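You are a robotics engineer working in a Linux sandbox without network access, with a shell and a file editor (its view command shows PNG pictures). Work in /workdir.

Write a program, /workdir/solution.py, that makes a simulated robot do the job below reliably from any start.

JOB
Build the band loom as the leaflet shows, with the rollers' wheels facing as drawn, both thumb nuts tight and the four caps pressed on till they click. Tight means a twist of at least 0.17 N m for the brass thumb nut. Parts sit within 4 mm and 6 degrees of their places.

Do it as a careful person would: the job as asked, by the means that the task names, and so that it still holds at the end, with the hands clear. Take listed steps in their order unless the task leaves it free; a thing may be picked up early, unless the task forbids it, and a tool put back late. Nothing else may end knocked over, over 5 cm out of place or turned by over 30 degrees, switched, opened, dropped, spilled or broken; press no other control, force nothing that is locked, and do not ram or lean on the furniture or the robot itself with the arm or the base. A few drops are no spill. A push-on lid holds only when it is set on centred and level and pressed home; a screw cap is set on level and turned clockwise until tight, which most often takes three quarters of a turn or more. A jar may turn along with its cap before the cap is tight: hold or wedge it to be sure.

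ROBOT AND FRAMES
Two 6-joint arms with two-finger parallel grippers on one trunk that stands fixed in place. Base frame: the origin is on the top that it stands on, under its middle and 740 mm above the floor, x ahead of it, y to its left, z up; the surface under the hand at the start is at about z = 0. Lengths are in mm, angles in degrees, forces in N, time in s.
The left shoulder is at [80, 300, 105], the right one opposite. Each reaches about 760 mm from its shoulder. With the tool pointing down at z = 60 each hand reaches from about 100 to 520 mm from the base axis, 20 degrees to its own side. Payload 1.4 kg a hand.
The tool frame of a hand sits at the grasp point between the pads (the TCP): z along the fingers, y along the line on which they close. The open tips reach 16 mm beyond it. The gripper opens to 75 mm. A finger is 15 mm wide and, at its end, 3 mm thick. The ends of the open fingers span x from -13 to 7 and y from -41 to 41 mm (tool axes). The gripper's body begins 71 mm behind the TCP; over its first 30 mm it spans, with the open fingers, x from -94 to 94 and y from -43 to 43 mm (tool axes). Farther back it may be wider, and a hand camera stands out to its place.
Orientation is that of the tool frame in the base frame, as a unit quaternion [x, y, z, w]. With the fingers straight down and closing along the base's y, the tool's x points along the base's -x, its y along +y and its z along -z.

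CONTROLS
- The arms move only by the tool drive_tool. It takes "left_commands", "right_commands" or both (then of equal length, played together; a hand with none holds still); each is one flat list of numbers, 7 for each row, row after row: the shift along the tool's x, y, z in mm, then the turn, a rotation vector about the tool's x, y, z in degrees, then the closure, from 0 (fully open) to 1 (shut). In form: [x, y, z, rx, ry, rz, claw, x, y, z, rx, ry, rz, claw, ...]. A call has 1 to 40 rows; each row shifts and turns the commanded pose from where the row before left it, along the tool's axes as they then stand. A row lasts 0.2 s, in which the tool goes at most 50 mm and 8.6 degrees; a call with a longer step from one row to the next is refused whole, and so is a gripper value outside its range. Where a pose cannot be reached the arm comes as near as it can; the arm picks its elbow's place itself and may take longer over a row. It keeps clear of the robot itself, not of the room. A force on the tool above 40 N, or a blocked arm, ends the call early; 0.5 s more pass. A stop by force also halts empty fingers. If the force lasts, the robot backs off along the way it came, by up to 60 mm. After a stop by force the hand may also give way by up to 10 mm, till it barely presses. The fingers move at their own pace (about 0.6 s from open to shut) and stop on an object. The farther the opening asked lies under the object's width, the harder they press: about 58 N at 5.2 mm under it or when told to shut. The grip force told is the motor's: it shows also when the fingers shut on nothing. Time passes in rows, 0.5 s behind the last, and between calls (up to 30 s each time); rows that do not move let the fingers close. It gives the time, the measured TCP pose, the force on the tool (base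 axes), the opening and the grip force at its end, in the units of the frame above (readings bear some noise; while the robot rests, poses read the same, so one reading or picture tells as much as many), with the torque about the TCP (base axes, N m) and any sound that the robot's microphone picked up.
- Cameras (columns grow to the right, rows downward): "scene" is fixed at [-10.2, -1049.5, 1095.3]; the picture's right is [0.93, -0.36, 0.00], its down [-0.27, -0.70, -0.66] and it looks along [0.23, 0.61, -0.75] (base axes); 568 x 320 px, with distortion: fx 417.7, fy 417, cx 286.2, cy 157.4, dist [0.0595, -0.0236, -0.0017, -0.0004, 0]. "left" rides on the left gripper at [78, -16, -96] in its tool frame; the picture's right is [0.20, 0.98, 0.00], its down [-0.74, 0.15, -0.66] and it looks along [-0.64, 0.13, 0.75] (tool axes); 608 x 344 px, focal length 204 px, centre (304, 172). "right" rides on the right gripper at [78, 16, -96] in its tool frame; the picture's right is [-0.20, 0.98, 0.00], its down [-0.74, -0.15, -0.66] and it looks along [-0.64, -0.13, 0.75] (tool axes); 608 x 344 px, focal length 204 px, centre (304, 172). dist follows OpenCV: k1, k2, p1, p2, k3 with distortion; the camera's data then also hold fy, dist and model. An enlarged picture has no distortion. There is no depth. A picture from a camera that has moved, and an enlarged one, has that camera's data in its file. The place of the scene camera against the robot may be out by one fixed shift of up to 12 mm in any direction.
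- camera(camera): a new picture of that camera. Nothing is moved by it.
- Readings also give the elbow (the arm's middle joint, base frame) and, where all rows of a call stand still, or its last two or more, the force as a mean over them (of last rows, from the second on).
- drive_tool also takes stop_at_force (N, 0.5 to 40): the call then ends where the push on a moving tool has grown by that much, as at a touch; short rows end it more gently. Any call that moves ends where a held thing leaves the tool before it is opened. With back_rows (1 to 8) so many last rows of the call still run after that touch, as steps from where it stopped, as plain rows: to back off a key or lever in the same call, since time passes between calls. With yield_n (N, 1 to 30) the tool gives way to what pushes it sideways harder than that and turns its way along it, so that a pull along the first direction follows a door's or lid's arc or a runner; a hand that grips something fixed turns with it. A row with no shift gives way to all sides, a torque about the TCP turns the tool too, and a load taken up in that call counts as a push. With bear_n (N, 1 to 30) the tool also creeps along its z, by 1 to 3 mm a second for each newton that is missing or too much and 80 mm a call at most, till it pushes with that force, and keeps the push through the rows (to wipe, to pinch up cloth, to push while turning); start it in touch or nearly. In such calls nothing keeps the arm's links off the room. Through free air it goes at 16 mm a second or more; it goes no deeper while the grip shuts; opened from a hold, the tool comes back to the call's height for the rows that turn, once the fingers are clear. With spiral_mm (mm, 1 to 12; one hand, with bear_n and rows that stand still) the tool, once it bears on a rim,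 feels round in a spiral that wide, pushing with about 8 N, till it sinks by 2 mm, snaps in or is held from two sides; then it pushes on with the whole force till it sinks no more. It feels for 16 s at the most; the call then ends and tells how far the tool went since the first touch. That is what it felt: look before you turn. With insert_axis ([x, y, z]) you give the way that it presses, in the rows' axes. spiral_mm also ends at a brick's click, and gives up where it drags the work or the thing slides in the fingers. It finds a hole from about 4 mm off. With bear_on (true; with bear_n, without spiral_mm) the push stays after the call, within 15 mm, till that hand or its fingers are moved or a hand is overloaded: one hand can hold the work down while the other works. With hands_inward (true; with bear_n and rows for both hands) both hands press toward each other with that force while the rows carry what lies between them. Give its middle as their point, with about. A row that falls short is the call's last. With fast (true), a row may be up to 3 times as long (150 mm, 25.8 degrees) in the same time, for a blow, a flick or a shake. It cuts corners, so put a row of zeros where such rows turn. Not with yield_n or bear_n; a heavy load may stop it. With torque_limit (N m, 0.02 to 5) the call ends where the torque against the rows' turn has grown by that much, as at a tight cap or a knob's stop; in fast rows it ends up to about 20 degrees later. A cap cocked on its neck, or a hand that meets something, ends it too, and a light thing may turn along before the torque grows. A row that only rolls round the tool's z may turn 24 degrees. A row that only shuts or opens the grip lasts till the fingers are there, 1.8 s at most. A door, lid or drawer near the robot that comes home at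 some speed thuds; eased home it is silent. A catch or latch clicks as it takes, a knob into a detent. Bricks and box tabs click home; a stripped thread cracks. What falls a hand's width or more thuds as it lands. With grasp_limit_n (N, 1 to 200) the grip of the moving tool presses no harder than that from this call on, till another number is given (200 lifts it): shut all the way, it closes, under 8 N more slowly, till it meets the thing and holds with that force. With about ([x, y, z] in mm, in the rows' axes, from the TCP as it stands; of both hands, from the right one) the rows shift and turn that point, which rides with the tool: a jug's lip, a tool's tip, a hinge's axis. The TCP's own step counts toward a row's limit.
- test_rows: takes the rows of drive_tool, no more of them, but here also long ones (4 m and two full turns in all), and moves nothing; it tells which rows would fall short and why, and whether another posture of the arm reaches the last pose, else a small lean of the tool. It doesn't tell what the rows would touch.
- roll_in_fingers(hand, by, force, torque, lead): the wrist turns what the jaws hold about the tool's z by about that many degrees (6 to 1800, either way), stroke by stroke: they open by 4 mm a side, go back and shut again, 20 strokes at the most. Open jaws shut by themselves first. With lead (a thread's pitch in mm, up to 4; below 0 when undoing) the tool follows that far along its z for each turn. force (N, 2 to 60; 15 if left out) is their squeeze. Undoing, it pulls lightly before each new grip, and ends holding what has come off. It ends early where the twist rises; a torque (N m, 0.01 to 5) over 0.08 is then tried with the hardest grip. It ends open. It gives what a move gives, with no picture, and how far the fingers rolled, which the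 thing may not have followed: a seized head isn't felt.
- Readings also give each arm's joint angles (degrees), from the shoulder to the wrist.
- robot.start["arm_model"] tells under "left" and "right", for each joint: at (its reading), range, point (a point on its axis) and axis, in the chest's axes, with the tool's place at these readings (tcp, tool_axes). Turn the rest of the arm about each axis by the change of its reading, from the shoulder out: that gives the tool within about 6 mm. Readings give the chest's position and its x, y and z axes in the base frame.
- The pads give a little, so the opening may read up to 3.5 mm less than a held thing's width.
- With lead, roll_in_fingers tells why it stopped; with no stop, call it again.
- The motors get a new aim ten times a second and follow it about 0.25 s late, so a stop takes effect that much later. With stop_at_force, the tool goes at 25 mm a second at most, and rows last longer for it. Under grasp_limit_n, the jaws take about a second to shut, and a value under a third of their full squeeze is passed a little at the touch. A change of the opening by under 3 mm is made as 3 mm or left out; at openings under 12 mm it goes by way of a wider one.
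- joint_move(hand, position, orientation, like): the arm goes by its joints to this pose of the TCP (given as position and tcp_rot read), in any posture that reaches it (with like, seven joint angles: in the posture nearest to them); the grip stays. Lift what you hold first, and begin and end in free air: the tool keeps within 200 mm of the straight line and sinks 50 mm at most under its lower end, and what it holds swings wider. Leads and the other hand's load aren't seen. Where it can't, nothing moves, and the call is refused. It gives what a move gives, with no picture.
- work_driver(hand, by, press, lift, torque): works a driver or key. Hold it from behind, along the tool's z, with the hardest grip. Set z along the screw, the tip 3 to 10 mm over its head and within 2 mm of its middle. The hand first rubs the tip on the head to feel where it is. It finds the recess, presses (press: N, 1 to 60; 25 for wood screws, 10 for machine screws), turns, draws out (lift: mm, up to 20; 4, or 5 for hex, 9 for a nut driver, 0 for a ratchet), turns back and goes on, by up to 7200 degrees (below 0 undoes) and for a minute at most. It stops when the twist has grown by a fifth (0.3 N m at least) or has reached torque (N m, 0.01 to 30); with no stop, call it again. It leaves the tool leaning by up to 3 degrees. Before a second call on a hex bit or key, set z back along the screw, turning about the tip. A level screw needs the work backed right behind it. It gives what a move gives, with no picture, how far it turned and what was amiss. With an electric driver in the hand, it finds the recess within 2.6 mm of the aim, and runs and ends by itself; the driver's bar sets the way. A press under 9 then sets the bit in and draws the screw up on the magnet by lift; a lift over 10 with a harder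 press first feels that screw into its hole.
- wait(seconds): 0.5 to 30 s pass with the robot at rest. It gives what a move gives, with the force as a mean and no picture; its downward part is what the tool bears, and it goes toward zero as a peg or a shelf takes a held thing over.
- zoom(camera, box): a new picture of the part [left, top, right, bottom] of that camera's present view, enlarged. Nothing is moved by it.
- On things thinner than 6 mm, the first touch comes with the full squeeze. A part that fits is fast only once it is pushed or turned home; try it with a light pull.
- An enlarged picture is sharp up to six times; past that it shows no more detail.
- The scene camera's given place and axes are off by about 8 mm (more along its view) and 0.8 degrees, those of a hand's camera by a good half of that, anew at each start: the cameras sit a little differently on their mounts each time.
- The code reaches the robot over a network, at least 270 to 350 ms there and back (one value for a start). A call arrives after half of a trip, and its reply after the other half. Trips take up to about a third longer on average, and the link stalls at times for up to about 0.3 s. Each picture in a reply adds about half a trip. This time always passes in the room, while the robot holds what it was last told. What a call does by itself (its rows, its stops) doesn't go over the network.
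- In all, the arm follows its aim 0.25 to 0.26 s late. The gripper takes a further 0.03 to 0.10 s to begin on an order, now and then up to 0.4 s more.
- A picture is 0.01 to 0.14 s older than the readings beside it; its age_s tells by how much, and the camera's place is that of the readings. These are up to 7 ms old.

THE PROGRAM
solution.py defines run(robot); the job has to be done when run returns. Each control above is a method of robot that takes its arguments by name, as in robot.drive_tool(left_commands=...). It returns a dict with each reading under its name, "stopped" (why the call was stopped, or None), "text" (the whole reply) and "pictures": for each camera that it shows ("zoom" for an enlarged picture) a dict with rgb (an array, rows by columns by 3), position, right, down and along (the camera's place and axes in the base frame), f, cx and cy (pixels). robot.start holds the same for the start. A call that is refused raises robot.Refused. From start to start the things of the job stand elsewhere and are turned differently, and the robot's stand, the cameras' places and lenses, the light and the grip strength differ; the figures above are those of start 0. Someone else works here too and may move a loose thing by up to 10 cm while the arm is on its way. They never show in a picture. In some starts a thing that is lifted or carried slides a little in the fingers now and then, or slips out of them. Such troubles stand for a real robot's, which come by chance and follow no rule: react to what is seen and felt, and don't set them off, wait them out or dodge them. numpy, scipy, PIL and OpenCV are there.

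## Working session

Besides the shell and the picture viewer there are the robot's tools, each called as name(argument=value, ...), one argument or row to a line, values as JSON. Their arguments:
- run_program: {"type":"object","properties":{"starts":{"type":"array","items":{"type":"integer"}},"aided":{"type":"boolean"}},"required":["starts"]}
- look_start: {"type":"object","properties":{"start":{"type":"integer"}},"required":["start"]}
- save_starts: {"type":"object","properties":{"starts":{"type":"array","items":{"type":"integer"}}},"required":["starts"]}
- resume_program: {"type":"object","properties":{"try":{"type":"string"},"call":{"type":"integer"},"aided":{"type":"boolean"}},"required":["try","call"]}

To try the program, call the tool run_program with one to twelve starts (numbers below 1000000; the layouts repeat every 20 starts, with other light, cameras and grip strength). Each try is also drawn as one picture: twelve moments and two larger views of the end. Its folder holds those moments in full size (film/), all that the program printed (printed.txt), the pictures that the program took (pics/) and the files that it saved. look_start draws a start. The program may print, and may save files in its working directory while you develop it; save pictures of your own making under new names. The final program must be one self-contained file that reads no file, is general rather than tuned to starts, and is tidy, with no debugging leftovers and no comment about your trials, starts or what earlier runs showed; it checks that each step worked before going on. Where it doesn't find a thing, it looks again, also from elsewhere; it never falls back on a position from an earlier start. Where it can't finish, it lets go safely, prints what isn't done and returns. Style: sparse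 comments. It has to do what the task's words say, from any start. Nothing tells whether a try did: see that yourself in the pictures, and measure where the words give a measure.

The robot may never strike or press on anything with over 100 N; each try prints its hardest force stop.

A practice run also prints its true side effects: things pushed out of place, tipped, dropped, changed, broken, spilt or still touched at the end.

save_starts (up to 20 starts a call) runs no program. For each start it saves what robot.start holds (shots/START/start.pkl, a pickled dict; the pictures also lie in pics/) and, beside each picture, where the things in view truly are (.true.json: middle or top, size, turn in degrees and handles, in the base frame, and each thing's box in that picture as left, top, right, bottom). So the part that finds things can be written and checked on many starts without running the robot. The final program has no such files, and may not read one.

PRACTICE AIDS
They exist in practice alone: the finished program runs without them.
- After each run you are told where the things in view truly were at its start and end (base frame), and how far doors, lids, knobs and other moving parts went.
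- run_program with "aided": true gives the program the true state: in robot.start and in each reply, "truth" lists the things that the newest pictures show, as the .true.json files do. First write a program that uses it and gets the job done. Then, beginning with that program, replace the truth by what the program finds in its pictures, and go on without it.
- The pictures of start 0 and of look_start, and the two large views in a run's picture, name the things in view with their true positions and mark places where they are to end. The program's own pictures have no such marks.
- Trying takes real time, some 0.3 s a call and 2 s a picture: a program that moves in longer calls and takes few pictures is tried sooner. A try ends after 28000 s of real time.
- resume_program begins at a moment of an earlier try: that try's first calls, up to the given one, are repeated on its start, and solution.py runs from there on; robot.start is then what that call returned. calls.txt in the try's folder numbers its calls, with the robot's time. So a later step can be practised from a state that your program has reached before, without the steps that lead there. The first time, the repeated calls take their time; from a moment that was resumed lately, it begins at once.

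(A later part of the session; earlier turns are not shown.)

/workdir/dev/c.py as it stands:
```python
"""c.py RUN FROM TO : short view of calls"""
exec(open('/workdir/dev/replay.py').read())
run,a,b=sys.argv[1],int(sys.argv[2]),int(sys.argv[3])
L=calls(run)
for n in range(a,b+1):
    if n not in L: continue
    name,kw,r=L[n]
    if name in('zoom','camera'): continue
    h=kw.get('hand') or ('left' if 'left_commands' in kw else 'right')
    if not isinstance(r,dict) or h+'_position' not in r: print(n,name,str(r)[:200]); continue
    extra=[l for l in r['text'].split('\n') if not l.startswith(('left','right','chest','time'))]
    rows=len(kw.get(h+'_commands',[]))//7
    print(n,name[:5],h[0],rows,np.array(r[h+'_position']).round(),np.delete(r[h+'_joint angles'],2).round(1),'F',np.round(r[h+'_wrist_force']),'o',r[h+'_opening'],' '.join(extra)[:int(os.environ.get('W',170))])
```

```bash
cd /workdir; cat src/d_arm.py; cat tools/l.sh
```

```text
class Trouble(Exception):
    """A step did not work; the job looks again and tries anew."""


class Stopped(Trouble):
    """The robot ended a move early."""


class Refusal(Trouble):
    """The robot did not take a call."""


class BaseMoved(Trouble):
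    """The loom's base is not where it was last seen."""


class View:
    """Pictures from one place of a hand's camera, the most enlarged first."""

    def __init__(self, hand, pictures):
        self.hand, self.pictures, self.q, self.way = hand, pictures, hand.q, hand.way
        self.gripper = gripper_shape(round(hand.opening))

    @property
    def camera(self):
        return self.hand.arm.tool(self.q, self.way) @ self.hand.mount

    def outline(self, picture, solids, T):
        """The pixels that these solids cover, at the pose T in the camera's frame."""
        mask = np.zeros(picture.size[::-1], np.uint8)
        for _, corners in solids:
            P = apply(T, corners)
            if (P[:, 2] > 5).sum() > 2:
                pixels = np.clip(picture.project(P[P[:, 2] > 5]), -1e4, 1e4)
                cv2.fillConvexPoly(mask, cv2.convexHull(np.rint(pixels * 8).astype(np.int32)), 1, shift=3)
        return mask

    def blind(self, picture):
        """The pixels that the gripper covers, and the picture's rim."""
        mask = self.outline(picture, self.gripper.solids, inv(self.hand.mount))
        mask[:2] = mask[-2:] = mask[:, :2] = mask[:, -2:] = 1
        return cv2.dilate(mask, np.ones((1 + 2 * int(picture.f / 90),) * 2)) > 0

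    def toned(self, picture, tone):
        """The pixels whose redness, blueness and brightness lie within these bounds."""
        rgb = cv2.GaussianBlur(picture.rgb, (0, 0), 0.7) / self.hand.white + 0.02
        values = np.log(np.dstack([rgb[..., ::2] / rgb[..., 1:2], rgb.max(2)]))
        return cv2.inRange(values, *np.transpose(tone).astype(float)) > 0

    def hidden(self, things=()):
        """A test for points in the camera's frame that the fingers or these things cover."""
        mount, camera = self.hand.mount, self.camera
        covers = [(self.gripper, mount, 1.5)] + [(shape, inv(T) @ camera, 1.5) for shape, T in things]
        return lambda P: np.any([shape.hides(T[:3, 3], apply(T, P), grow) for shape, T, grow in covers], axis=0)


class Hand:
    """One arm. It keeps track of the commanded joint angles and leads them by the joints' friction."""
    FRICTION = np.array([0.22, 0.55, 0.55, 0.28, 0.44, 0.37])
    STIFFNESS = np.array([1400, 1400, 1400, 220, 250, 200])  # N mm for a degree

    def __init__(self, robot, name):
        start = robot.start
        self.robot, self.name, self.side = robot, name, 1 if name == "left" else -1
        self.chain = Chain(start["arm_model"][name], np.array(start["chest position"]))
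        self.arm = Kinematics(self.chain)
        self.q, self.way = np.delete(start[name + "_joint angles"], 2), np.zeros(6)
        self.clicked = False
        self.read(start)
        self.cmd, self.synced, self.claw = self.q, False, 0.0
        self.load = self.hold = self.in_tool = None
        self.mount = self.told_mount = inv(self.chain.fk(self.q)) @ camera_pose(start["pictures"][name])
        self.white = np.ones(3)

    @property
    def tool(self):
        return self.arm.tool(self.q, self.way)

    def pass_through(self, q):
        self.way, self.q = np.clip(self.way + (q - self.q) / 0.15, -1, 1), q

    def read(self, reply):
        told = np.delete(reply[self.name + "_joint angles"], 2)
        q = self.chain.ik(pose(reply[self.name + "_position"], self.chain.fk(told)[:3, :3]))
        self.pass_through(told if q is None or abs(q - told).max() > 1 else q)
        self.opening, self.torque = reply[self.name + "_opening"], reply[self.name + "_ft_torque"]

    def call(self, control, **arguments):
        """Calls the robot and listens for a cap's click."""
        try:
            reply = getattr(self.robot, control)(**arguments)
        except self.robot.Refused as refusal:
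            raise Refusal(str(refusal)) from None
        self.clicked |= bool(re.search(r"heard:.*(snap|click)", reply["text"]))
        return reply

    def sync(self):
        """Sets the robot's command, which creeps away over many rows, to the one kept here."""
        T = self.chain.fk(self.cmd)
        with contextlib.suppress(Refusal):
            self.read(self.call("joint_move", hand=self.name, position=T[:3, 3].tolist(), like=np.insert(self.cmd, 2, 0).tolist(),
                                orientation=Rotation.from_matrix(T[:3, :3]).as_quat().tolist()))
            self.synced = True

    def steps(self, commands):
        """The robot's rows for these commanded joint angles."""
        poses, claw = [self.chain.fk(q) for q in (self.cmd, *commands)], float(np.clip(self.claw, 0, 1))
        return {self.name + "_commands": [v for A, B in zip(poses, poses[1:]) for v in (*untwist(inv(A) @ B).round(4).tolist(), claw)]}

    def folded(self, q):
        """Whether the hand comes so near its own shoulder that it may meet the arm."""
        return q[2] > 126 + 0.6 * max(0, 65 - q[3])

    def cramped(self, q):
        """Whether the folded arm also has its camera turned toward the trunk."""
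        return q[2] > 132 and q[3] > 62 and q[5] > 35

    def near_body(self, q):
        """Whether the hand is near one of the shoulders."""
        return self.folded(q) or norm((self.chain.fk(q)[:3, 3] - self.chain.foot * (1, -1, 1))[:2]) < 170

    def reaches(self, path):
        """Asks the robot, where there is doubt, whether the arm stays clear of the body along this path, with some margin."""
        count = max(2, 30 // len(path))
        rows = [q + np.array((0, -1.5, 1.2, 0, 0, 0) if q[2] > 115 else (1.2, 0.5, 0, 0, 0, 0)) * min(1, norm(q - self.q) / 15)
                for a, b in zip(path, path[1:]) for q in np.linspace(a, b, count + 1)[1:]]
        if not any(self.near_body(q) for q in (path[0], *rows)):
            return True
        text = self.call("test_rows", **self.steps([*np.linspace(self.cmd, path[0], 9)[1:], *rows]))["text"]
        short = re.search(r"fall short: row ([\d, ]+)", text)
        return not short or max(map(int, re.findall(r"\d+", short[1]))) <= 8 + (norm(path[0] - self.q) < 1)

    def send(self, commands, **options):
        """Plays commanded joint angles, one set a row."""
        for first in range(0, len(commands), 40):
            batch, lag = commands[first:first + 40], self.q
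            reply = self.call("drive_tool", **self.steps(batch), **options)
            for q in batch[:-1] if not reply["stopped"] else ():
                lag = np.clip(lag, q - self.FRICTION, q + self.FRICTION)
                self.pass_through(lag)
            self.read(reply)
            self.cmd = batch[-1]
            if reply["stopped"] or "out of reach" in reply["text"]:
                self.cmd, self.synced = self.q, "now the measured one" in reply["text"]
                raise Stopped(reply["stopped"] or "out of reach")

    def rows(self, path, step, turn=7.0):
        """Joint angles along a path, no more than step mm and turn degrees apart."""
        rows = []
        for a, b in zip(path, path[1:]):
            poses = [self.chain.fk(a + (b - a) * t) for t in np.linspace(0, 1, 5)]
            far, angle = 4 * np.max([gap(A, B) for A, B in zip(poses, poses[1:])], axis=0)
            count = int(np.ceil(max(far / step, angle / turn, abs(b - a).max() / (1.3 * turn), 0.01)))
            rows += [a + (b - a) * (k + 1) / count for k in range(count)]
        return rows

    def led(self, rows):
        """The commands that make the joints follow these rows in spite of their friction."""
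        commands, last, lead = [], self.q, np.clip(self.cmd - self.q, -self.FRICTION, self.FRICTION)
        for q in rows:
            moving = abs(q - last) > 0.04
            lead, last = np.where(moving, np.sign(q - last) * self.FRICTION, lead), np.where(moving, q, last)
            commands.append(last + lead)
        return commands

    def bearing(self, q):
        """How far the command must lie beyond each joint for a push of one newton straight down."""
        return -np.degrees(self.chain.fk(q)[2, :3] @ self.chain.jacobian(q)[:3]) / self.STIFFNESS

    def follow(self, path, step=36.0, opening=None, turn=6.0, push=0, **options):
        if not self.synced:
            self.sync()
        commands = [q + push * self.bearing(q) if push else q for q in self.led(self.rows([self.q, *path], step, turn))]
        if opening is not None:
            self.claw = 1 - opening / 75
        self.send(self.rows([self.cmd, *commands], 46, 8.3), **options)

    def leaning(self, T):
        """T, leant outward about the TCP as far as the stop of the wrist and the arm's length ask."""
        across = np.cross(T[:3, 3] - self.chain.foot, Z)
        for _ in range(8):
            q = self.arm.angles(T)
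            lean = 3 if q is None or q[2] < 26 else 0.6 * (q[3] - 86)
            if lean < 0.18:
                break
            T = pose(T[:3, 3], rot(across / norm(across), lean) @ T[:3, :3])
        return T

    def angles(self, T):
        T = self.leaning(T)
        q = self.arm.angles(T, self.way)
        if self.chain.margin(q) < -3:
            raise Trouble("out of reach")
        return self.arm.angles(T, np.clip(self.way + (q - self.q) / 0.15, -1, 1))

    def line(self, T, step=12.0, **options):
        """Moves the true tool straight to T."""
        start = self.tool
        count = int(np.ceil(max(gap(start, T)[0] / min(step, 20), gap(start, T)[1] / 5, 0.01)))
        self.follow([self.angles(blend(start, T, (k + 1) / count)) for k in range(count)], step * 1.3, **options)

    def lead_to(self, goal):
        """How far the commands must lie beyond these angles to bring the resting joints there."""
        error, lag = goal - self.q, self.cmd - self.q
        seen = np.clip(abs(lag), 0.6 * self.FRICTION, 2.2 * self.FRICTION)
        lead = np.sign(error) * np.where(lag * error > 0, seen, np.minimum(seen, self.FRICTION))
        return np.where(abs(error) > 0.025, lead, 0.8 * lag - error)

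    def settle(self, T, mm=0.6, degrees=0.4, tries=4):
        """Corrects the free tool till it rests at T."""
        for _ in range(tries):
            far, angle = gap(self.tool, T)
            if far < mm and angle < degrees:
                return True
            goal = self.angles(T)
            wrist = np.r_[0, 0, 0, (abs(goal - self.q) < degrees / 3)[3:]].astype(bool)
            goal = np.where(wrist, self.q, goal)
            J = self.chain.jacobian(goal)[:3, :3]
            goal[:3] += np.linalg.solve(J, (inv(self.arm.tool(goal, self.way)) @ T)[:3, 3] * wrist.any())
            q = goal + self.lead_to(goal)
            self.send(self.rows([self.cmd, q], 12) + [q])
        return gap(self.tool, T)[0] < mm

    def relax(self):
        """Takes the push off whatever the tool bears on."""
        if self.synced:
            self.send(self.rows([self.cmd, self.q], 6) + [self.q])
        else:
            self.sync()

    def set_opening(self, opening):
        self.claw = 1 - opening / 75
        self.send([self.cmd])

    def holds(self, width):
        return -4 < self.opening - width < 2.5

    def slide(self):
        """How far the held part could slide down and still be held."""
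        top = apply(self.tool @ self.in_tool, self.load.kind.shape.corners())[:, 2].max()
        return np.clip(top - self.tool[2, 3] + 4, 0, 40) * (self.load.kind in (POST, COMB, PACK))

    def slid(self, drop, turn=0):
        """How the held part would sit in the tool, had it slid down so far and turned so between the pads."""
        return shifted(pose(R=rot(Y, turn)) @ self.in_tool, -drop * self.tool[2, :3] * (1, 0, 1))

    def frame(self, points):
        """The box of the camera's picture round these points, if that is worth enlarging."""
        P = apply(inv(self.tool @ self.mount), points)
        pixels = P[:, :2] / np.maximum(P[:, 2:], 10) * FOCAL + PICTURE / 2
        low, high = np.clip(pixels.min(0), 0, PICTURE), np.clip(pixels.max(0), 0, PICTURE)
        size = PICTURE * np.clip(((high - low + 16) / PICTURE).max(), 0.2, 1)
        corner = np.clip((low + high - size) / 2, 0, PICTURE - size)
        return [int(v) for v in (*corner, *(corner + size))] if size[0] < 0.8 * PICTURE[0] else None

    def look(self, points=None):
        """Takes the whole picture and an enlarged one round these points; anew if the hand moved in between."""
        box = None if points is None else self.frame(points)
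        for _ in range(3):
            data = [self.call("zoom", camera=self.name, box=box)["pictures"]["zoom"]] if box else []
            data.append(self.call("camera", camera=self.name)["pictures"][self.name])
            if gap(camera_pose(data[0]), camera_pose(data[-1]))[0] < 0.5:
                break
        q = self.chain.ik(camera_pose(data[-1]) @ inv(self.told_mount))
        if q is not None and abs(q - self.q).max() < 5:
            self.pass_through(q)
        return View(self, [Picture(d) for d in data])

    def fit_mount(self):
        """Finds how the camera truly sits, from the outline of the open fingers."""
        view = self.look(apply(self.tool, block((6,), (-55, 55), (15, -40))))
        spread = adjoint(self.told_mount) @ np.diag([2.5, 2.7, 5, 0.3, 0.3, 0.3])
        fit = Fit(view.pictures, finger_edges(self.opening), inv(self.told_mount), spread)
        if fit.score > 0.6:
            self.mount = inv(fit.pose)
        return fit.score > 0.6


class Obstacles:
    """Convex solids in the world, and the clearance that an arm has from them."""

    def __init__(self, things):
        planes, boxes = [], []
        for shape, T in things:
            for faces, corners in shape.solids:
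                normal, corners = faces[:, :3] @ T[:3, :3].T, apply(T, corners)
                planes.append(np.c_[normal, faces[:, 3] - normal @ T[:3, 3]])
                boxes.append((corners.min(0), corners.max(0)))
        self.planes, self.boxes = planes, np.array(boxes)

    def distance(self, points, limit=25.0, table=True):
        least = min(limit, points[:, 2].min()) if table else limit
        near = (self.boxes[:, 0] < points.max(0) + limit) & (self.boxes[:, 1] > points.min(0) - limit)
        for k in np.flatnonzero(near.all(1)):
            outside = np.maximum(self.boxes[k, 0] - points, points - self.boxes[k, 1]).max(1)
            close = outside < least
            if close.any():
                faces = (points[close] @ self.planes[k][:, :3].T + self.planes[k][:, 3]).max(1)
                least = min(least, np.maximum(faces, outside[close]).min())
        return least

    def cover(self, camera, points):
        """The share of these points that the solids hide from a camera at this pose."""
        ends = np.r_[points, [camera[:3, 3]]]
        near = (self.boxes[:, 0] < ends.max(0)) & (self.boxes[:, 1] > ends.min(0))
        return blocked([self.planes[k] for k in np.flatnonzero(near.all(1))], camera[:3, 3], points).mean()

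    def clearance(self, hand, q, points):
        """points ride with the tool; the forearm and wrist are added as a row of balls."""
        joints, T = hand.chain.frames(q + hand.arm.zero)
        joints = apply(hand.arm.foot, joints)
        balls = np.r_[np.linspace(joints[2], joints[3], 5), joints[4:5]]
        return min(self.distance(apply(hand.arm.foot @ T @ hand.arm.seat, points)), self.distance(balls, 70) - 45)

    def along(self, hand, path, points, wanted, give_up):
        """By how much a path falls short of the wanted clearance, which narrows toward tight ends."""
        rows = [path[0]] + hand.rows(path, 14, 4)
        ends = [self.clearance(hand, q, points) - 1.5 for q in (path[0], path[-1])]
        worst = 0.0
        for k in sorted(range(len(rows)), key=lambda k: k % 4):
            need = min(wanted, ends[0] + 2 * k, ends[1] + 2 * (len(rows) - 1 - k))
            room = self.clearance(hand, rows[k], points)
            worst = max(worst, need - room if room > min(3, *ends) else wanted)
            if worst >= give_up:
                break
        return worst

    def route(self, hand, start, goal, points, wanted=16.0):
        """A joint path that lifts the hand, and swerves, as far as needed."""
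        best = (np.inf, None)
        for path in itertools.islice(detours(hand, start, goal), 400):
            short = self.along(hand, path, points, wanted, min(best[0], wanted))
            if short < min(best[0], wanted) and not hand.reaches(path):
                continue
            if short <= 0:
                return path
            best = min(best, (short, path), key=lambda v: v[0])
        if best[0] > wanted - 6:
            raise Trouble("no free way")
        return best[1]


def detours(hand, start, goal):
    """Joint paths from start to goal, the plainest first."""
    random, back = np.random.default_rng(0), np.eye(6)[1]
    for a, b in sorted(itertools.product((0, 6, 13, 22, 34), repeat=2), key=lambda ab: sum(ab) + 0.1 * max(ab)):
        yield [start] + [start - a * back] * (a > 0) + [goal - b * back] * (b > 0) + [goal]
    lifted = [[hand.arm.angles(hand.leaning(shifted(hand.arm.tool(q), h * Z))) for h in (10, 40, 80)] for q in (start, goal)]
    while True:
        a, b = (poses[random.integers(3)] for poses in lifted)
        a, b = (end if hand.chain.margin(q) < 1 else q for q, end in ((a, start), (b, goal)))
        via = a + (b - a) * random.beta(0.6, 0.6, 6) + random.normal((0, -8, 0, -8, 0, 0), (8, 12, 12, 15, 8, 20))
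        if hand.chain.margin(via) > 3:
            yield [start, a, via, b, goal]
#!/bin/bash
# l.sh RUN FROM TO [exclude-regex]
awk -v a=$2 -v b=$3 '$1>=a && $1<=b' /workdir/runs/$1/log.txt | grep -v -E "^[0-9]+ (${4:-xxx})" | tr -s ' '
```

```bash
cd /workdir; grep -n "TROUBLE\|plan \|DONE" runs/038_start44/log.txt | cut -c1-170 | head -70
```

```text
18:76 plan bar [ 461. -394.   11.] ('right', 'final', 4.4, 8, 22)
55:123 DONE bar
56:153 plan nut [ 227. -368.    6.] ('right', 'final', -3.3, 8, 25)
58:159 TROUBLE the nut lies otherwise than planned
59:852 plan nut [ 230. -369.    5.] ('right', array([150.,   0.]), -9.3, 26, 25)
63:870 TROUBLE the fingers can't get round the nut
64:1497 plan nut [ 229. -370.    5.] ('right', array([150.,   0.]), -9.4, 26, 25)
68:1515 TROUBLE the fingers can't get round the nut
69:2215 plan nut [ 230. -370.    4.] ('right', array([150.,   0.]), -13.3, 18, 25)
72:2227 TROUBLE out of reach
73:2864 plan nut [ 230. -370.    4.] ('right', array([150.,   0.]), -11.1, 34, 25)
77:2882 TROUBLE the fingers can't get round the nut
78:3520 plan nut [ 228. -369.    3.] ('right', array([150.,   0.]), -12.1, 26, 25)
82:3538 TROUBLE the fingers can't get round the nut
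83:4162 plan nut [ 230. -370.    2.] ('right', array([150.,   0.]), -12.8, 18, 25)
87:4181 TROUBLE the fingers can't get round the nut
88:4885 plan nut [ 231. -371.    2.] ('right', array([150.,   0.]), -17.4, 26, 25)
92:4903 TROUBLE the fingers can't get round the nut
93:5600 plan nut [ 231. -370.    2.] ('right', array([150.,   0.]), -16.7, 17, 25)
97:5619 TROUBLE the fingers can't get round the nut
98:6253 plan nut [ 230. -370.    3.] ('right', array([150.,   0.]), -14.4, 34, 25)
102:6271 TROUBLE the fingers can't get round the nut
103:6910 plan nut [ 229. -368.    3.] ('right', array([150.,   0.]), -13.2, 24, 25)
107:6929 TROUBLE the fingers can't get round the nut
108:7561 plan nut [ 230. -369.    3.] ('right', array([150.,   0.]), -15.4, 18, 25)
112:7580 TROUBLE the fingers can't get round the nut
113:8321 plan nut [ 230. -369.    4.] ('right', array([150.,   0.]), -11.3, 24, 25)
123:8955 plan nut [148.  -2.   6.] ('right', 'final', 5.0, 0, 25)
193:9120 DONE nut
194:9120 plan nut [ 362. -541.    5.] ('right', 'final', 5.0, 0, 25)
274:9290 DONE nut
279:9388 plan post [265. 219.  54.] ('left', 'final', 3.7, 16, 12)
305:9429 DONE post
306:9429 plan post [330. 215.  54.] ('left', 'final', 4.4, 8, 12)
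340:9471 DONE post
341:9476 plan post [261. 137.  54.] ('right', 'final', 3.7, 16, 12)
371:9520 DONE post
372:9520 plan post [326. 133.  54.] ('right', 'final', 1.2, 24, 12)
412:9569 DONE post
413:9569 plan green roller [ 331. -390.   28.] ('right', 'final', 3.7, 16, 26)
442:9610 DONE green roller
443:9610 plan red roller [ 329. -463.   28.] ('right', 'final', 4.4, 8, 32)
468:9648 DONE red roller
469:9702 plan cap [ 143. -187.    9.] ('left', 'final', 1.6, 32, 22)
569:9795 DONE cap
570:9832 plan cap [ 193. -206.   10.] ('left', 'final', 2.7, 24, 22)
611:9882 DONE cap
612:9882 plan cap [ 442. -224.    9.] ('right', 'final', 4.3, 0, 22)
639:9924 DONE cap
640:9924 plan cap [ 513. -282.    9.] ('right', 'final', 4.9, 1, 22)
669:9966 DONE cap
670:9966 plan comb [435. 120.  47.] ('right', 'final', 2.8, 40, 8)
700:10005 DONE comb
701:10339 plan card pack [429. 204.  37.] ('left', array([150.,   0.]), -1.3, 0, 12)
711:11113 plan card pack [148.   2.  27.] ('left', array([170., -60.]), -4.7, 0, 12)
721:11542 plan card pack [169. -60.  28.] ('left', 'final', -5.2, 32, 12)
738:11574 TROUBLE the base is not where it was
745:11995 plan card pack [149.   1.  27.] ('left', 'final', -5.5, 32, 12)
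766:12033 TROUBLE the card pack is not seen in the fingers
772:12452 plan card pack [147.   0.  27.] ('left', 'final', -5.6, 32, 12)
789:12481 TROUBLE the base is not where it was
796:12901 plan card pack [149.   2.  27.] ('left', 'final', -5.6, 32, 12)
818:12939 TROUBLE the card pack is not seen in the fingers
824:13358 plan card pack [148.   1.  27.] ('left', 'final', -5.6, 32, 12)
837:13386 TROUBLE the base is not where it was
844:13805 plan card pack [150.   0.  27.] ('left', 'final', -5.5, 32, 12)
865:13839 TROUBLE the base is not where it was
872:14261 plan card pack [149.   0.  27.] ('left', 'final', -5.5, 32, 12)
889:14291 TROUBLE the base is not where it was
898:14719 plan card pack [150.   1.  27.] ('left', 'final', -5.6, 32, 12)
```

```bash
cd /workdir; tools/l.sh 038_start44 150 870 | cut -c1-200; python3 dev/c.py 038_start44 858 870 | cut -c1-260
```

```text
153 plan nut [ 227. -368. 6.] ('right', 'final', -3.3, 8, 25)
159 part nut 0.95 60 0.92 [ 2.18 -0.95 -1.35 -11.84 -23.08 0.05]
159 TROUBLE the nut lies otherwise than planned
852 plan nut [ 230. -369. 5.] ('right', array([150., 0.]), -9.3, 26, 25)
856 part nut 0.84 38 0.96 [-0.94 0.43 0.23 0.84 -0.36 1.38]
860 part nut 0.89 36 0.97 [ 0.12 -0.88 -0.19 0.34 -0.06 0.25]
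870 settled (np.float64(4.704650940538753), np.float64(0.5359495606582622))
870 TROUBLE the fingers can't get round the nut
858 drive r 2 [ 228. -368.   41.] [-25.6  -6.3 130.1  56.7  86.6   2.3] F [-2.  1.  1.] o 75.0 
861 drive r 1 [ 229. -369.   39.] [-26.3  -6.  130.5  56.   85.8   1.5] F [-0.  1.  2.] o 40.9 
862 drive r 2 [ 228. -368.   27.] [-25.9  -4.9 132.5  53.1  86.1   1.7] F [-0. -2.  7.] o 40.9 
863 drive r 2 [ 228. -368.   26.] [-25.9  -4.9 132.5  53.1  86.2   2. ] F [-1. -2.  9.] o 40.7 
864 drive r 2 [ 228. -369.   27.] [-26.2  -4.9 132.6  53.1  86.1   1.9] F [ 1. -1. 12.] o 40.9 
865 drive r 2 [ 228. -368.   27.] [-26.   -4.9 132.6  53.1  86.1   2. ] F [ 0. -2. 12.] o 40.9 
866 drive r 2 [ 228. -368.   27.] [-25.9  -4.9 132.6  53.1  86.1   2. ] F [ 0. -2. 14.] o 40.9 
867 drive r 2 [ 228. -367.   27.] [-25.9  -4.9 132.6  53.1  86.1   2. ] F [-1. -2. 12.] o 40.9 
868 drive r 2 [ 228. -367.   27.] [-25.9  -4.9 132.6  53.1  86.1   2. ] F [-0. -2. 12.] o 40.9 
869 drive r 2 [ 228. -367.   27.] [-25.9  -4.9 132.6  53.1  86.1   2. ] F [ 1. -2. 12.] o 40.9 
870 drive r 2 [ 228. -367.   27.] [-25.9  -4.9 132.6  53.1  86.1   2. ] F [-0. -1. 11.] o 40.9 
```

```bash
cd /workdir; tools/l.sh 038_start44 11540 12035 | cut -c1-200; diff <(cat dev/src_037/*.py) <(cat src/*.py) | head -80
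```

```text
11542 plan card pack [169. -60. 28.] ('left', 'final', -5.2, 32, 12)
11547 part card pack 1.0 69 0.95 [-0.75 -0.7 -1.15 -0.16 0.13 0.06]
11551 part card pack 1.0 68 0.94 [-0.06 0.13 -0.5 -0.04 0.06 0. ]
11556 settled (np.float64(0.266151945001423), np.float64(0.1201093699505592))
11557 shut 11.0 [-0.03 0.19 -0.02 0.03 -0.02 0.13]
11560 load 0.97 61 [ 0.02 -0.06 -0.28 0.65 0.06 -0.39]
11568 load 0.9 62 [ 0.08 0.02 -0.06 -0. -0.16 0.07]
11568 sight left 0.95 93 [ 1.09 -0.07 0.66 -0.08 -0.04 0.04]
11568 off [ 1.74 0.57 43.68 -0.14 0.23 -0.06]
11571 load 0.89 38 [ 0. 0.02 0.1 -0.01 0.25 -0.01]
11571 sight left 0.98 65 [ 0.63 0.33 0.57 -0.1 -0.1 -0.09]
11571 off [ 2.8 0.83 25.6 0.13 -0.52 0.07]
11571 steer 25.6 miss 3.24
11574 load 0.82 28 [ 0.12 0.03 0.07 -0.03 -0.28 -0.02]
11574 sight left 0.98 55 [ 0.21 -0.61 0.55 -0.13 -0.13 -0.1 ]
11574 sight left 0.98 55 [ 0.21 -0.6 0.54 -0.13 -0.13 -0.1 ]
11574 sight left 0.98 55 [ 0.2 -0.61 0.55 -0.13 -0.13 -0.1 ]
11574 TROUBLE the base is not where it was
11580 base left 0.92 321 [0.84, 0.76, 0.54, 0.49, 0.56, 0.59, 0.4, 0.38, 0.55, 0.52]
11582 load 0.97 59 [-0.22 0.02 0.02 -0.28 0.3 0.15]
11589 load 0.98 58 [ 0.05 -0.04 -0.19 -0.09 -0.21 0.01]
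11590 steer 7.95 miss 1.45
11591 down -2.82
11596 part card pack 1.0 69 0.96 [-0.03 0.54 -2.09 0.23 0.15 0.21]
11995 plan card pack [149. 1. 27.] ('left', 'final', -5.5, 32, 12)
12000 part card pack 1.0 69 0.96 [-0.64 0.01 -0.48 0.05 0.01 -0.08]
12004 part card pack 1.0 70 0.94 [ 0.04 -0.04 0.17 -0.02 0.06 -0.03]
12010 settled (np.float64(0.7854635399094416), np.float64(0.24820213138714733))
12011 shut 11.0 [ 0.11 0.29 0.01 -0.17 -0.01 -0.07]
12014 load 1.0 55 [ 0.71 0.06 0.24 -0.23 -0.1 0.17]
12022 load 0.93 55 [ 0.05 -0.06 -0.11 0.17 -0.21 -0.15]
12022 sight left 0.98 106 [ 0.65 1.08 0.74 -0.09 -0.07 -0.08]
12022 off [ 0.41 -0.98 46.65 -0.72 0.56 0.6 ]
12025 load 0.92 38 [-0.06 0.04 0.25 0.01 0.26 -0.03]
12025 sight left 0.97 68 [ 0.21 0.21 0.68 -0.1 -0.08 -0.06]
12025 off [ 2.75 0.58 24.67 -0.06 -0.66 0.47]
12025 steer 24.66 miss 3.24
12028 load 0.87 39 [-0.01 0.01 -0.02 -0.01 0.08 -0.05]
12028 sight left 0.98 66 [-0.03 0.09 0.65 -0.11 -0.11 -0.05]
12028 off [-0.27 0.16 24.79 -0.07 -0.16 0.21]
12028 steer 24.79 miss 0.26
12029 sink 24.79 11.71 0.77
12030 sink 11.71 -0.29 0.37
12031 sink -0.29 -0.83 1.11
12033 load 0.0 0 [ 0.71 0.32 0.69 -0.37 -1.53 -0.06]
12033 TROUBLE the card pack is not seen in the fingers
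775c775
<         return q[2] > 132 and q[3] > 62 and q[5] * self.side < -35
---
>         return q[2] > 132 and q[3] > 62 and q[5] > 35
778c778,779
<         return self.folded(q) or q[0] > 45 and self.chain.fk(q)[0, 3] < 175
---
>         """Whether the hand is near one of the shoulders."""
>         return self.folded(q) or norm((self.chain.fk(q)[:3, 3] - self.chain.foot * (1, -1, 1))[:2]) < 170
1157c1158,1159
< PARKED, STOWED = np.array([-45, -18, 98, 72, 90, 0.0]), np.array([-78, -18, 98, 72, 90, 0.0])
---
> PARKED = np.array([-45, -18, 98, 72, 90, 0.0])
> STOWED = np.array([-45, -18, 98, 72, 90, -105.0])  # the cameras face the work
1555c1557
<         self.shop, self.part, self.kind = shop, part, part.kind
---
>         self.shop, self.part, self.kind, self.tried = shop, part, part.kind, step.tried
1633a1636,1641
>     def awkwardness(self, grip, tool):
>         """The cost of building in with a stretched arm, with fingers that may land on the post, or in a way that has failed."""
>         q = grip.hand.arm.angles(tool)
>         cost = 0.5 * max(0, 40 - (0 if q is None else q[2])) + 8 * (self.kind is CAP and grip.width > 25)
>         return cost + 3 * sum(hand is grip.hand and gap(T, tool)[1] < 12 for hand, T in self.tried)
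> 
1646c1654
<                 cost += 8 * (final and self.kind is CAP and grip.width > 25)  # fingers at its ends may land on the post
---
>                 cost += final and self.awkwardness(grip, tool)
1965c1973
<         self.part, self.done = None, False
---
>         self.part, self.done, self.tried = None, False, []
2047a2056,2061
>     def planner(self, part, step, coming=()):
>         """The robot's test of a reach near its body counts the other arm where it stands, so the arms are parked first."""
>         for hand in self.hands if part.pose[0, 3] < 230 else ():
>             self.park(hand)
>         return Planner(self, part, step, coming)
> 
2054c2068
<                 planner = Planner(self, part, step)
---
>                 planner = self.planner(part, step)
2073,2074c2087,2088
<             later = Planner(self, part, step, [(s.kind.shape, self.base @ s.goal) for s in self.steps
<                                                if s.kind in (POST, GREEN, RED, CAP) and s is not step])
---
>             later = self.planner(part, step, [(s.kind.shape, self.base @ s.goal) for s in self.steps
>                                               if s.kind in (POST, GREEN, RED, CAP) and s is not step])
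2085a2100
>         step.tried.append((hand, self.base @ goal @ hand.hold.pose))
2201,2203d2215
<         for hand in self.hands:
<             if hand.folded(hand.q):
<                 self.park(hand)
```

```bash
cd /workdir; cat tools/fits.py | head -30; python3 tools/fits.py 038_start44 3 159 856 860 2219 8326 8330; ls runs/038_start44 | head; grep -n -i "nut" runs/038_start44/printed.txt | head -5
```

```text
import sys,glob,cv2,numpy as np
sys.path.insert(0,'/workdir/tools'); from sheet import sheet
run=sorted(glob.glob('/workdir/runs/'+sys.argv[1]+'*'))[0]; wide='w' in sys.argv[2]
ims=[cv2.imread('%s/fits/%04d.jpg'%(run,int(n))) for n in sys.argv[3:]]
sheet([i if wide else np.ascontiguousarray(i[:,:608]) for i in ims],int(sys.argv[2].strip('w')),'/workdir/view/s.png',1.0,sys.argv[3:])
c10005.pkl
c11574.pkl
c12033.pkl
c123.pkl
c12481.pkl
c12939.pkl
c13386.pkl
c13839.pkl
c14291.pkl
c14751.pkl
1:159 Trying the nut again: the nut lies otherwise than planned
2:870 Trying the nut again: the fingers can't get round the nut
3:1515 Trying the nut again: the fingers can't get round the nut
4:2227 Trying the nut again: out of reach
5:2882 Trying the nut again: the fingers can't get round the nut[ WARN:0@0.018] global loadsave.cpp:275 findDecoder imread_('/workdir/runs/038_start44/fits/2219.jpg'): can't open/read file: check file path/integrity
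Traceback (most recent call last):
  File "/workdir/tools/fits.py", line 5, in <module>
    sheet([i if wide else np.ascontiguousarray(i[:,:608]) for i in ims],int(sys.argv[2].strip('w')),'/workdir/view/s.png',1.0,sys.argv[3:])
                                               ~^^^^^^^^
TypeError: 'NoneType' object is not subscriptable
```

```bash
cd /workdir; sed -n 1,144p src/e_find.py
```

```text
class Kind:
    """A sort of thing: its shape, its colour, which of its solids bear that, and how it may rest."""

    def __init__(self, name, shape, tone, rests=(), painted=slice(None), twins=(), plain=1.0):
        self.name, self.shape, self.tone, self.plain = name, shape, tone, plain
        self.painted, self.twins = shape.solids[painted], [np.eye(4)] + [pose(R=R) for R in twins]
        self.yaws = np.arange(0, 360, 12) if len(twins) > 3 and not rests else np.arange(0, 180, 90 if len(twins) > 3 else 12)
        self.mark = np.concatenate([corners for _, corners in self.painted]).mean(0)
        self.rests = [pose(-Z * (shape.corners() @ R[2]).min(), R) for R in (np.eye(3), *rests)]

    def top(self, T):
        corners = apply(T, self.shape.corners())
        return corners[corners[:, 2] > T[2, 3]]

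    def foot(self, T):
        corners = apply(T, self.shape.corners())
        return corners[corners[:, 2] < corners[:, 2].min() + 6]


HALF_TURNS = [rot(axis, 180) for axis in (Z, X, Y)]
ROUND = {name: [rot(axis, a) for a in range(15, 360, 15)] for name, axis in (("y", Y), ("z", Z))}
BLUE, WOOD = ((-0.55, -0.08), (0.03, 0.5), (-1.6, 0.2)), ((0.09, 0.34), (-0.62, -0.19), (-1.1, 0.6))
BASE = base_shape()
RACK = Kind("rack", tray_shape(170), BLUE, painted=slice(1))
BOARD = Kind("board", tray_shape(160), BLUE, painted=slice(1))
BAR = Kind("bar", bar_shape(), ((0.11, 0.38), (-0.33, 0.0), (-1.5, -0.25)), [rot(Y, 90)], twins=HALF_TURNS)
NUT = Kind("nut", nut_shape(), ((0.06, 0.4), (-2.5, -0.62), (-1.3, 0.7)), [rot(X, 180)], twins=ROUND["z"])
POST = Kind("post", post_shape(), WOOD, [rot(X, 90)], twins=HALF_TURNS[:1], plain=0.0)
GREEN = Kind("green roller", roller_shape(False), ((-1.5, -0.28), (-1.1, -0.2), (-2, 0.5)), (), slice(1), ROUND["y"])
RED = Kind("red roller", roller_shape(True), ((0.55, 2.5), (-0.45, 0.3), (-1.5, 0.7)), (), slice(1), ROUND["y"], 0.5)
CAP = Kind("cap", cap_shape(), ((-0.2, 0.2), (-0.4, 0.2), (-5, -0.65)),
           [rot(X, 90), rot(X, 180), rot(Y, 90)], twins=HALF_TURNS[:1])
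COMB = Kind("comb", comb_shape(), ((-0.1, 0.11), (-0.22, 0.08), (-0.6, 1)), [rot(Y, 90)], twins=HALF_TURNS[:1], plain=0.0)
PACK = Kind("card pack", pack_shape(), ((0.3, 0.8), (-1.4, -0.42), (-1, 0.7)), [rot(X, 90)], twins=HALF_TURNS[:1])


def colour_match(view, kind, T, covers=()):
    """How well the kind's colour fills its outline at T (camera frame) and stops there; and the share in sight."""
    picture = view.pictures[0]
    toned, free = view.toned(picture, kind.tone), ~view.blind(picture)
    eye, mark = view.camera[:3, 3], apply(view.camera @ T, kind.mark)
    for shape, place in covers:
        nearer = [(planes, corners) for planes, corners in shape.solids if apply(place, corners)[:, 2].max() > mark[2]
                  and norm(apply(place, corners.mean(0)) - eye) < norm(mark - eye)]
        free &= view.outline(picture, nearer, inv(view.camera) @ place) == 0
    inside = view.outline(picture, kind.painted, T)
    size = int(np.clip(2.0 * picture.f / max(T[2, 3], 50), 1, 8))
    core = cv2.erode(inside, np.ones((size + 1,) * 2)) > 0
    ring = cv2.dilate(inside, np.ones((6 * size + 1,) * 2)) > cv2.dilate(inside, np.ones((2 * size + 1,) * 2))
    if (core & free).sum() < 12 or not (ring & free).any():
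        return 0.0, 0.0
    whole = cv2.contourArea(cv2.convexHull(picture.project(apply(T, np.concatenate([c for _, c in kind.painted]))).astype("f")))
    return toned[core & free].mean() - kind.plain * toned[ring & free].mean(), min(1, (free & (inside > 0)).sum() / whole)


def resting_spread(T, shift, turn, lift=2.0, tip=1.0):
    """How far off the pose of a thing that lies on something level may be."""
    return adjoint(pose(R=T[:3, :3].T)) @ np.diag([shift, shift, lift, tip, tip, turn])


def fit_lying(view, kind, T, shift, turn, covers):
    """Fits a part that lies at about T; a small one may lean steeply on something, which not every view shows."""
    def fit_from(T, lift, tip):
        return Fit(view.pictures, kind.shape, inv(view.camera) @ T, resting_spread(T, shift, turn, lift, tip), view.hidden(covers))

    level = fit_from(T, 2, 1)
    axes = circle(1, 6) if kind in (NUT, CAP) and level.score < 0.9 else ()
    steep = [pose(T[:3, 3] + 2 * Z, rot((*axis, 0), 25) @ T[:3, :3]) for axis in axes]
    leaning = max((fit_from(guess, 3, 6) for guess in (T, *steep)), key=lambda fit: fit.score)
    margin = 0.08 if abs(T[2, :3]).max() > 0.97 else 0.22
    return leaning if leaning.score > level.score + margin else level


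def spots(view, kind, height):
    """Places at this height where the picture shows a patch of the kind's colour and about its size."""
    picture, camera = view.pictures[-1], view.camera
    mask = (view.toned(picture, kind.tone) & ~view.blind(picture)).astype(np.uint8)
    mask = cv2.morphologyEx(cv2.morphologyEx(mask, cv2.MORPH_CLOSE, np.ones((3, 3))), cv2.MORPH_OPEN, np.ones((2, 2)))
    _, _, stats, middles = cv2.connectedComponentsWithStats(mask)
    sizes = np.sort(np.ptp(np.concatenate([corners for _, corners in kind.painted]), axis=0))
    for area, ray in zip(stats[1:, 4], picture.rays(middles[1:]) @ camera[:3, :3].T if len(stats) > 1 else ()):
        if ray[2] < -0.4 * norm(ray):
            depth = (height - camera[2, 3]) / ray[2]
            area *= (depth / picture.f) ** 2 / norm(ray)
            if 0.35 * sizes[0] * sizes[2] < area < 2.6 * sizes[1] * sizes[2] and depth * norm(ray) < 520:
                yield camera[:3, 3] + depth * ray


def match(view, kind, rest, place, reach, covers, yaws):
    """The best fit of a thing that rests so, with its mark near this place: (score, pose)."""
    picture, camera, best = view.pictures[-1], view.camera, (0.0, None)
    centred = shifted(rest, -apply(rest, kind.mark) * (1, 1, 0))
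    slack = 2 if reach < 30 else 3
    step = slack * norm(place - camera[:3, 3]) / picture.f
    places = grid(place[0] + np.array([-reach, reach]), place[1] + np.array([-reach, reach]), step, place[2])
    for _, spot, yaw in peaks(picture.sweep(camera, kind.shape, centred, places, yaws, slack, view.blind(picture)), 2 * step, 2):
        T = flat(*spot, yaw) @ centred
        fit = Fit(view.pictures, kind.shape, inv(camera) @ T, resting_spread(T, step, 0.5 * (yaws[1] - yaws[0])), view.hidden(covers))
        colour, share = colour_match(view, kind, fit.pose, covers)
        best = max(best, (fit.score * colour * min(1, share / 0.7), camera @ fit.pose), key=lambda v: v[0])
    return best


def colour_votes(views, tone, points):
    """For each point, how many views show it with this colour, and how many show it at all."""
    yes, all_ = np.zeros(len(points)), np.zeros(len(points))
    for view in views:
        picture, P = view.pictures[-1], apply(inv(view.camera), points)
        u, v = np.clip(np.rint(picture.project(P)), 0, picture.size - 1).astype(int).T
        seen = ~view.blind(picture)[v, u] & (P[:, 2] > 30) & (view.camera[2, 3] - points[:, 2] > 0.4 * norm(P))
        yes += seen & view.toned(picture, tone)[v, u]
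        all_ += seen
    return yes, all_


def find_trays(views):
    """The poses, up to a half turn, of the two largest blue rectangles of a tray's size."""
    xs, ys = np.arange(0, 750, 4.0), np.arange(-800, 650, 4.0)
    cells = block(xs, ys, (TRAY_FLOOR,))
    yes, all_ = colour_votes(views, BLUE, cells)
    blue = (np.minimum(3 * yes, all_) / (all_ + 0.2) - 0.15 * (all_ > 0)).reshape(len(xs), -1).astype("f")
    patch, found = grid((-180, 180), (-180, 180), 4), []
    for yaw in range(0, 180, 2):
        edge = (abs(patch @ rot(Z, yaw))[:, :2] - (78.5, 141)).max(1)
        kernel = np.where(edge < 0, 1 + 2 * (edge > -12), -3 * (edge < 16)).reshape(91, 91) / (edge < 0).sum()
        score = cv2.filter2D(blue, -1, kernel, borderType=cv2.BORDER_CONSTANT)
        top = np.flatnonzero((score == cv2.dilate(score, np.ones((31, 31)))) & (score > 0.3))
        found += [(score.flat[k], cells[k] * (1, 1, 0), yaw) for k in top]
    log("trays", [(round(float(s), 2), p[:2], y) for s, p, y in peaks(found, 150, 3)])
    return [flat(*place, yaw) for _, place, yaw in peaks(found, 150, 2)]


def fit_in_views(views, shape, T, shift, turn):
    """Corrects the place of a large thing that stands on the table: (score, pose)."""
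    steps, weights = [], []
    for view in views:
        fit = Fit(view.pictures, shape, inv(view.camera) @ T, resting_spread(T, shift, turn, 2, 0.5), view.hidden())
        if fit.count > 80 and norm(fit.pose[:3, 3]) < 450:
            steps.append((*untwist(inv(T) @ view.camera @ fit.pose)[[0, 1, 5]], fit.score))
            weights.append(fit.count * fit.score ** 6)
    if not sum(weights):
        return 0.0, T
    x, y, yaw, score = np.average(steps, 0, weights)
    return score, T @ flat(x, y, 0, yaw)
```

```bash
cd /workdir; python3 tools/fits.py 038_start44 2w 159 856 860 8325 ; ls runs/038_start44/fits | sed -n 20,70p | tr '\n' ' '; tools/l.sh 038_start44 1490 8400 | grep -E "part|settled|shut" | cut -c1-150
```

```text
10378.jpg 11119.jpg 11123.jpg 11132.jpg 11138.jpg 11145.jpg 11547.jpg 11551.jpg 11560.jpg 11568.jpg 11571.jpg 11574.jpg 11582.jpg 11589.jpg 11596.jpg 12000.jpg 12004.jpg 12014.jpg 12022.jpg 12025.jpg 12028.jpg 12033.jpg 12038.jpg 12047.jpg 12054.jpg 12457.jpg 12461.jpg 12468.jpg 12475.jpg 12478.jpg 12481.jpg 12489.jpg 12496.jpg 12503.jpg 12905.jpg 12909.jpg 12919.jpg 12927.jpg 12930.jpg 12933.jpg 12939.jpg 12944.jpg 12953.jpg 12960.jpg 13363.jpg 13367.jpg 13375.jpg 13383.jpg 13386.jpg 13394.jpg 13401.jpg 1501 part nut 0.89 37 0.96 [ 0.31 0.82 0.61 0.93 -0.36 1.52]
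1505 part nut 0.78 36 0.96 [ 0.26 -0.62 -1.65 -0.1 -0.05 -0.05]
1515 settled (np.float64(3.6315976171030746), np.float64(0.7224835619864884))
2220 part nut 0.9 49 0.96 [ 0.46 0.64 0.08 1.26 -0.65 2.16]
2224 part nut 0.94 53 0.96 [-0.49 -0.5 0.14 0.53 -0.37 0.48]
2868 part nut 1.0 40 0.95 [-1.71 1.2 0.17 0.02 0. 0.03]
2872 part nut 1.0 38 0.94 [ 0.27 -0.06 -0.44 0.03 0.05 0. ]
2882 settled (np.float64(4.4278865203775055), np.float64(0.446250240069007))
3524 part nut 0.97 38 0.94 [ 0.82 -0.65 -0.2 0.43 -0.09 0.65]
3528 part nut 0.89 37 0.94 [ 0.51 -0.33 -1.53 -0.28 -0. -0.19]
3538 settled (np.float64(4.878137349597168), np.float64(0.5019852557265609))
4167 part nut 0.9 41 0.95 [ 0.62 -1.2 -2.13 -0.72 0.22 -1.13]
4171 part nut 0.92 49 0.96 [-0.35 0.43 1.26 0.14 -0.13 0.14]
4181 settled (np.float64(5.81004127690172), np.float64(0.49942911419763947))
4889 part nut 0.97 33 0.94 [-1.01 1.02 0.72 -0.04 0.01 -0.06]
4893 part nut 0.92 37 0.95 [ 1.21 -0.54 -0.66 -0.36 0.14 -0.29]
4903 settled (np.float64(6.736865917390241), np.float64(0.5492963341403575))
5605 part nut 0.98 50 0.97 [-0.23 -0.6 1.26 0.92 -0.39 1.51]
5609 part nut 0.98 51 0.96 [ 0.12 0.47 0.59 0.45 -0.17 0.36]
5619 settled (np.float64(4.528756183047651), np.float64(0.7954712354776021))
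6257 part nut 1.0 39 0.94 [-1.8 2.13 0.74 -0.12 0.1 -0.23]
6261 part nut 1.0 38 0.93 [ 0.28 -0.42 -0.13 0.01 0.02 -0. ]
6271 settled (np.float64(4.438559669688253), np.float64(0.2760030479967361))
6915 part nut 0.97 37 0.93 [ 1.6 0.11 -0.98 0.47 -0.1 0.71]
6919 part nut 0.98 46 0.93 [-0.29 -0.48 -0.03 0.15 0.04 0.09]
6929 settled (np.float64(4.021837373960134), np.float64(0.9615501250680933))
7566 part nut 0.98 49 0.95 [ 0.53 -0.03 -0.06 1.09 -0.35 1.74]
7570 part nut 0.98 52 0.95 [-0.2 -0.09 0.76 0.41 -0.11 0.32]
7580 settled (np.float64(3.685592157322823), np.float64(0.5186762604415103))
8326 part nut 0.97 38 0.93 [-0.22 0.8 0.05 0.45 -0.18 0.75]
8330 part nut 0.86 35 0.94 [ 0.52 -0.84 -0.8 -0.26 0.07 -0.2 ]
8337 settled (np.float64(3.460334056021466), np.float64(0.7903465593092389))
8338 shut 24.0 [ 2.55 5.82 -2.35 -2.22 0.48 0.51]
8357 part nut 0.96 45 0.91 [-1.33 -0.62 -0.56 -0.01 -0.06 -0. ][ WARN:0@0.033] global loadsave.cpp:275 findDecoder imread_('/workdir/runs/038_start44/fits/8325.jpg'): can't open/read file: check file path/integrity
Traceback (most recent call last):
  File "/workdir/tools/fits.py", line 5, in <module>
    sheet([i if wide else np.ascontiguousarray(i[:,:608]) for i in ims],int(sys.argv[2].strip('w')),'/workdir/view/s.png',1.0,sys.argv[3:])
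    ~~~~~^^^^^^^^^^^^^^^^^^^^^^^^^^^^^^^^^^^^^^^^^^^^^^^^^^^^^^^^^^^^^^^^^^^^^^^^^^^^^^^^^^^^^^^^^^^^^^^^^^^^^^^^^^^^^^^^^^^^^^^^^^^^^^^^^^
  File "/workdir/tools/sheet.py", line 5, in sheet
    h=max(i.shape[0] for i in ims); w=max(i.shape[1] for i in ims)
  File "/workdir/tools/sheet.py", line 5, in <genexpr>
    h=max(i.shape[0] for i in ims); w=max(i.shape[1] for i in ims)
          ^^^^^^^
AttributeError: 'NoneType' object has no attribute 'shape'
```

```bash
cd /workdir; python3 tools/fits.py 038_start44 2w 159 856 860 2868
```

```text
(no output)
```

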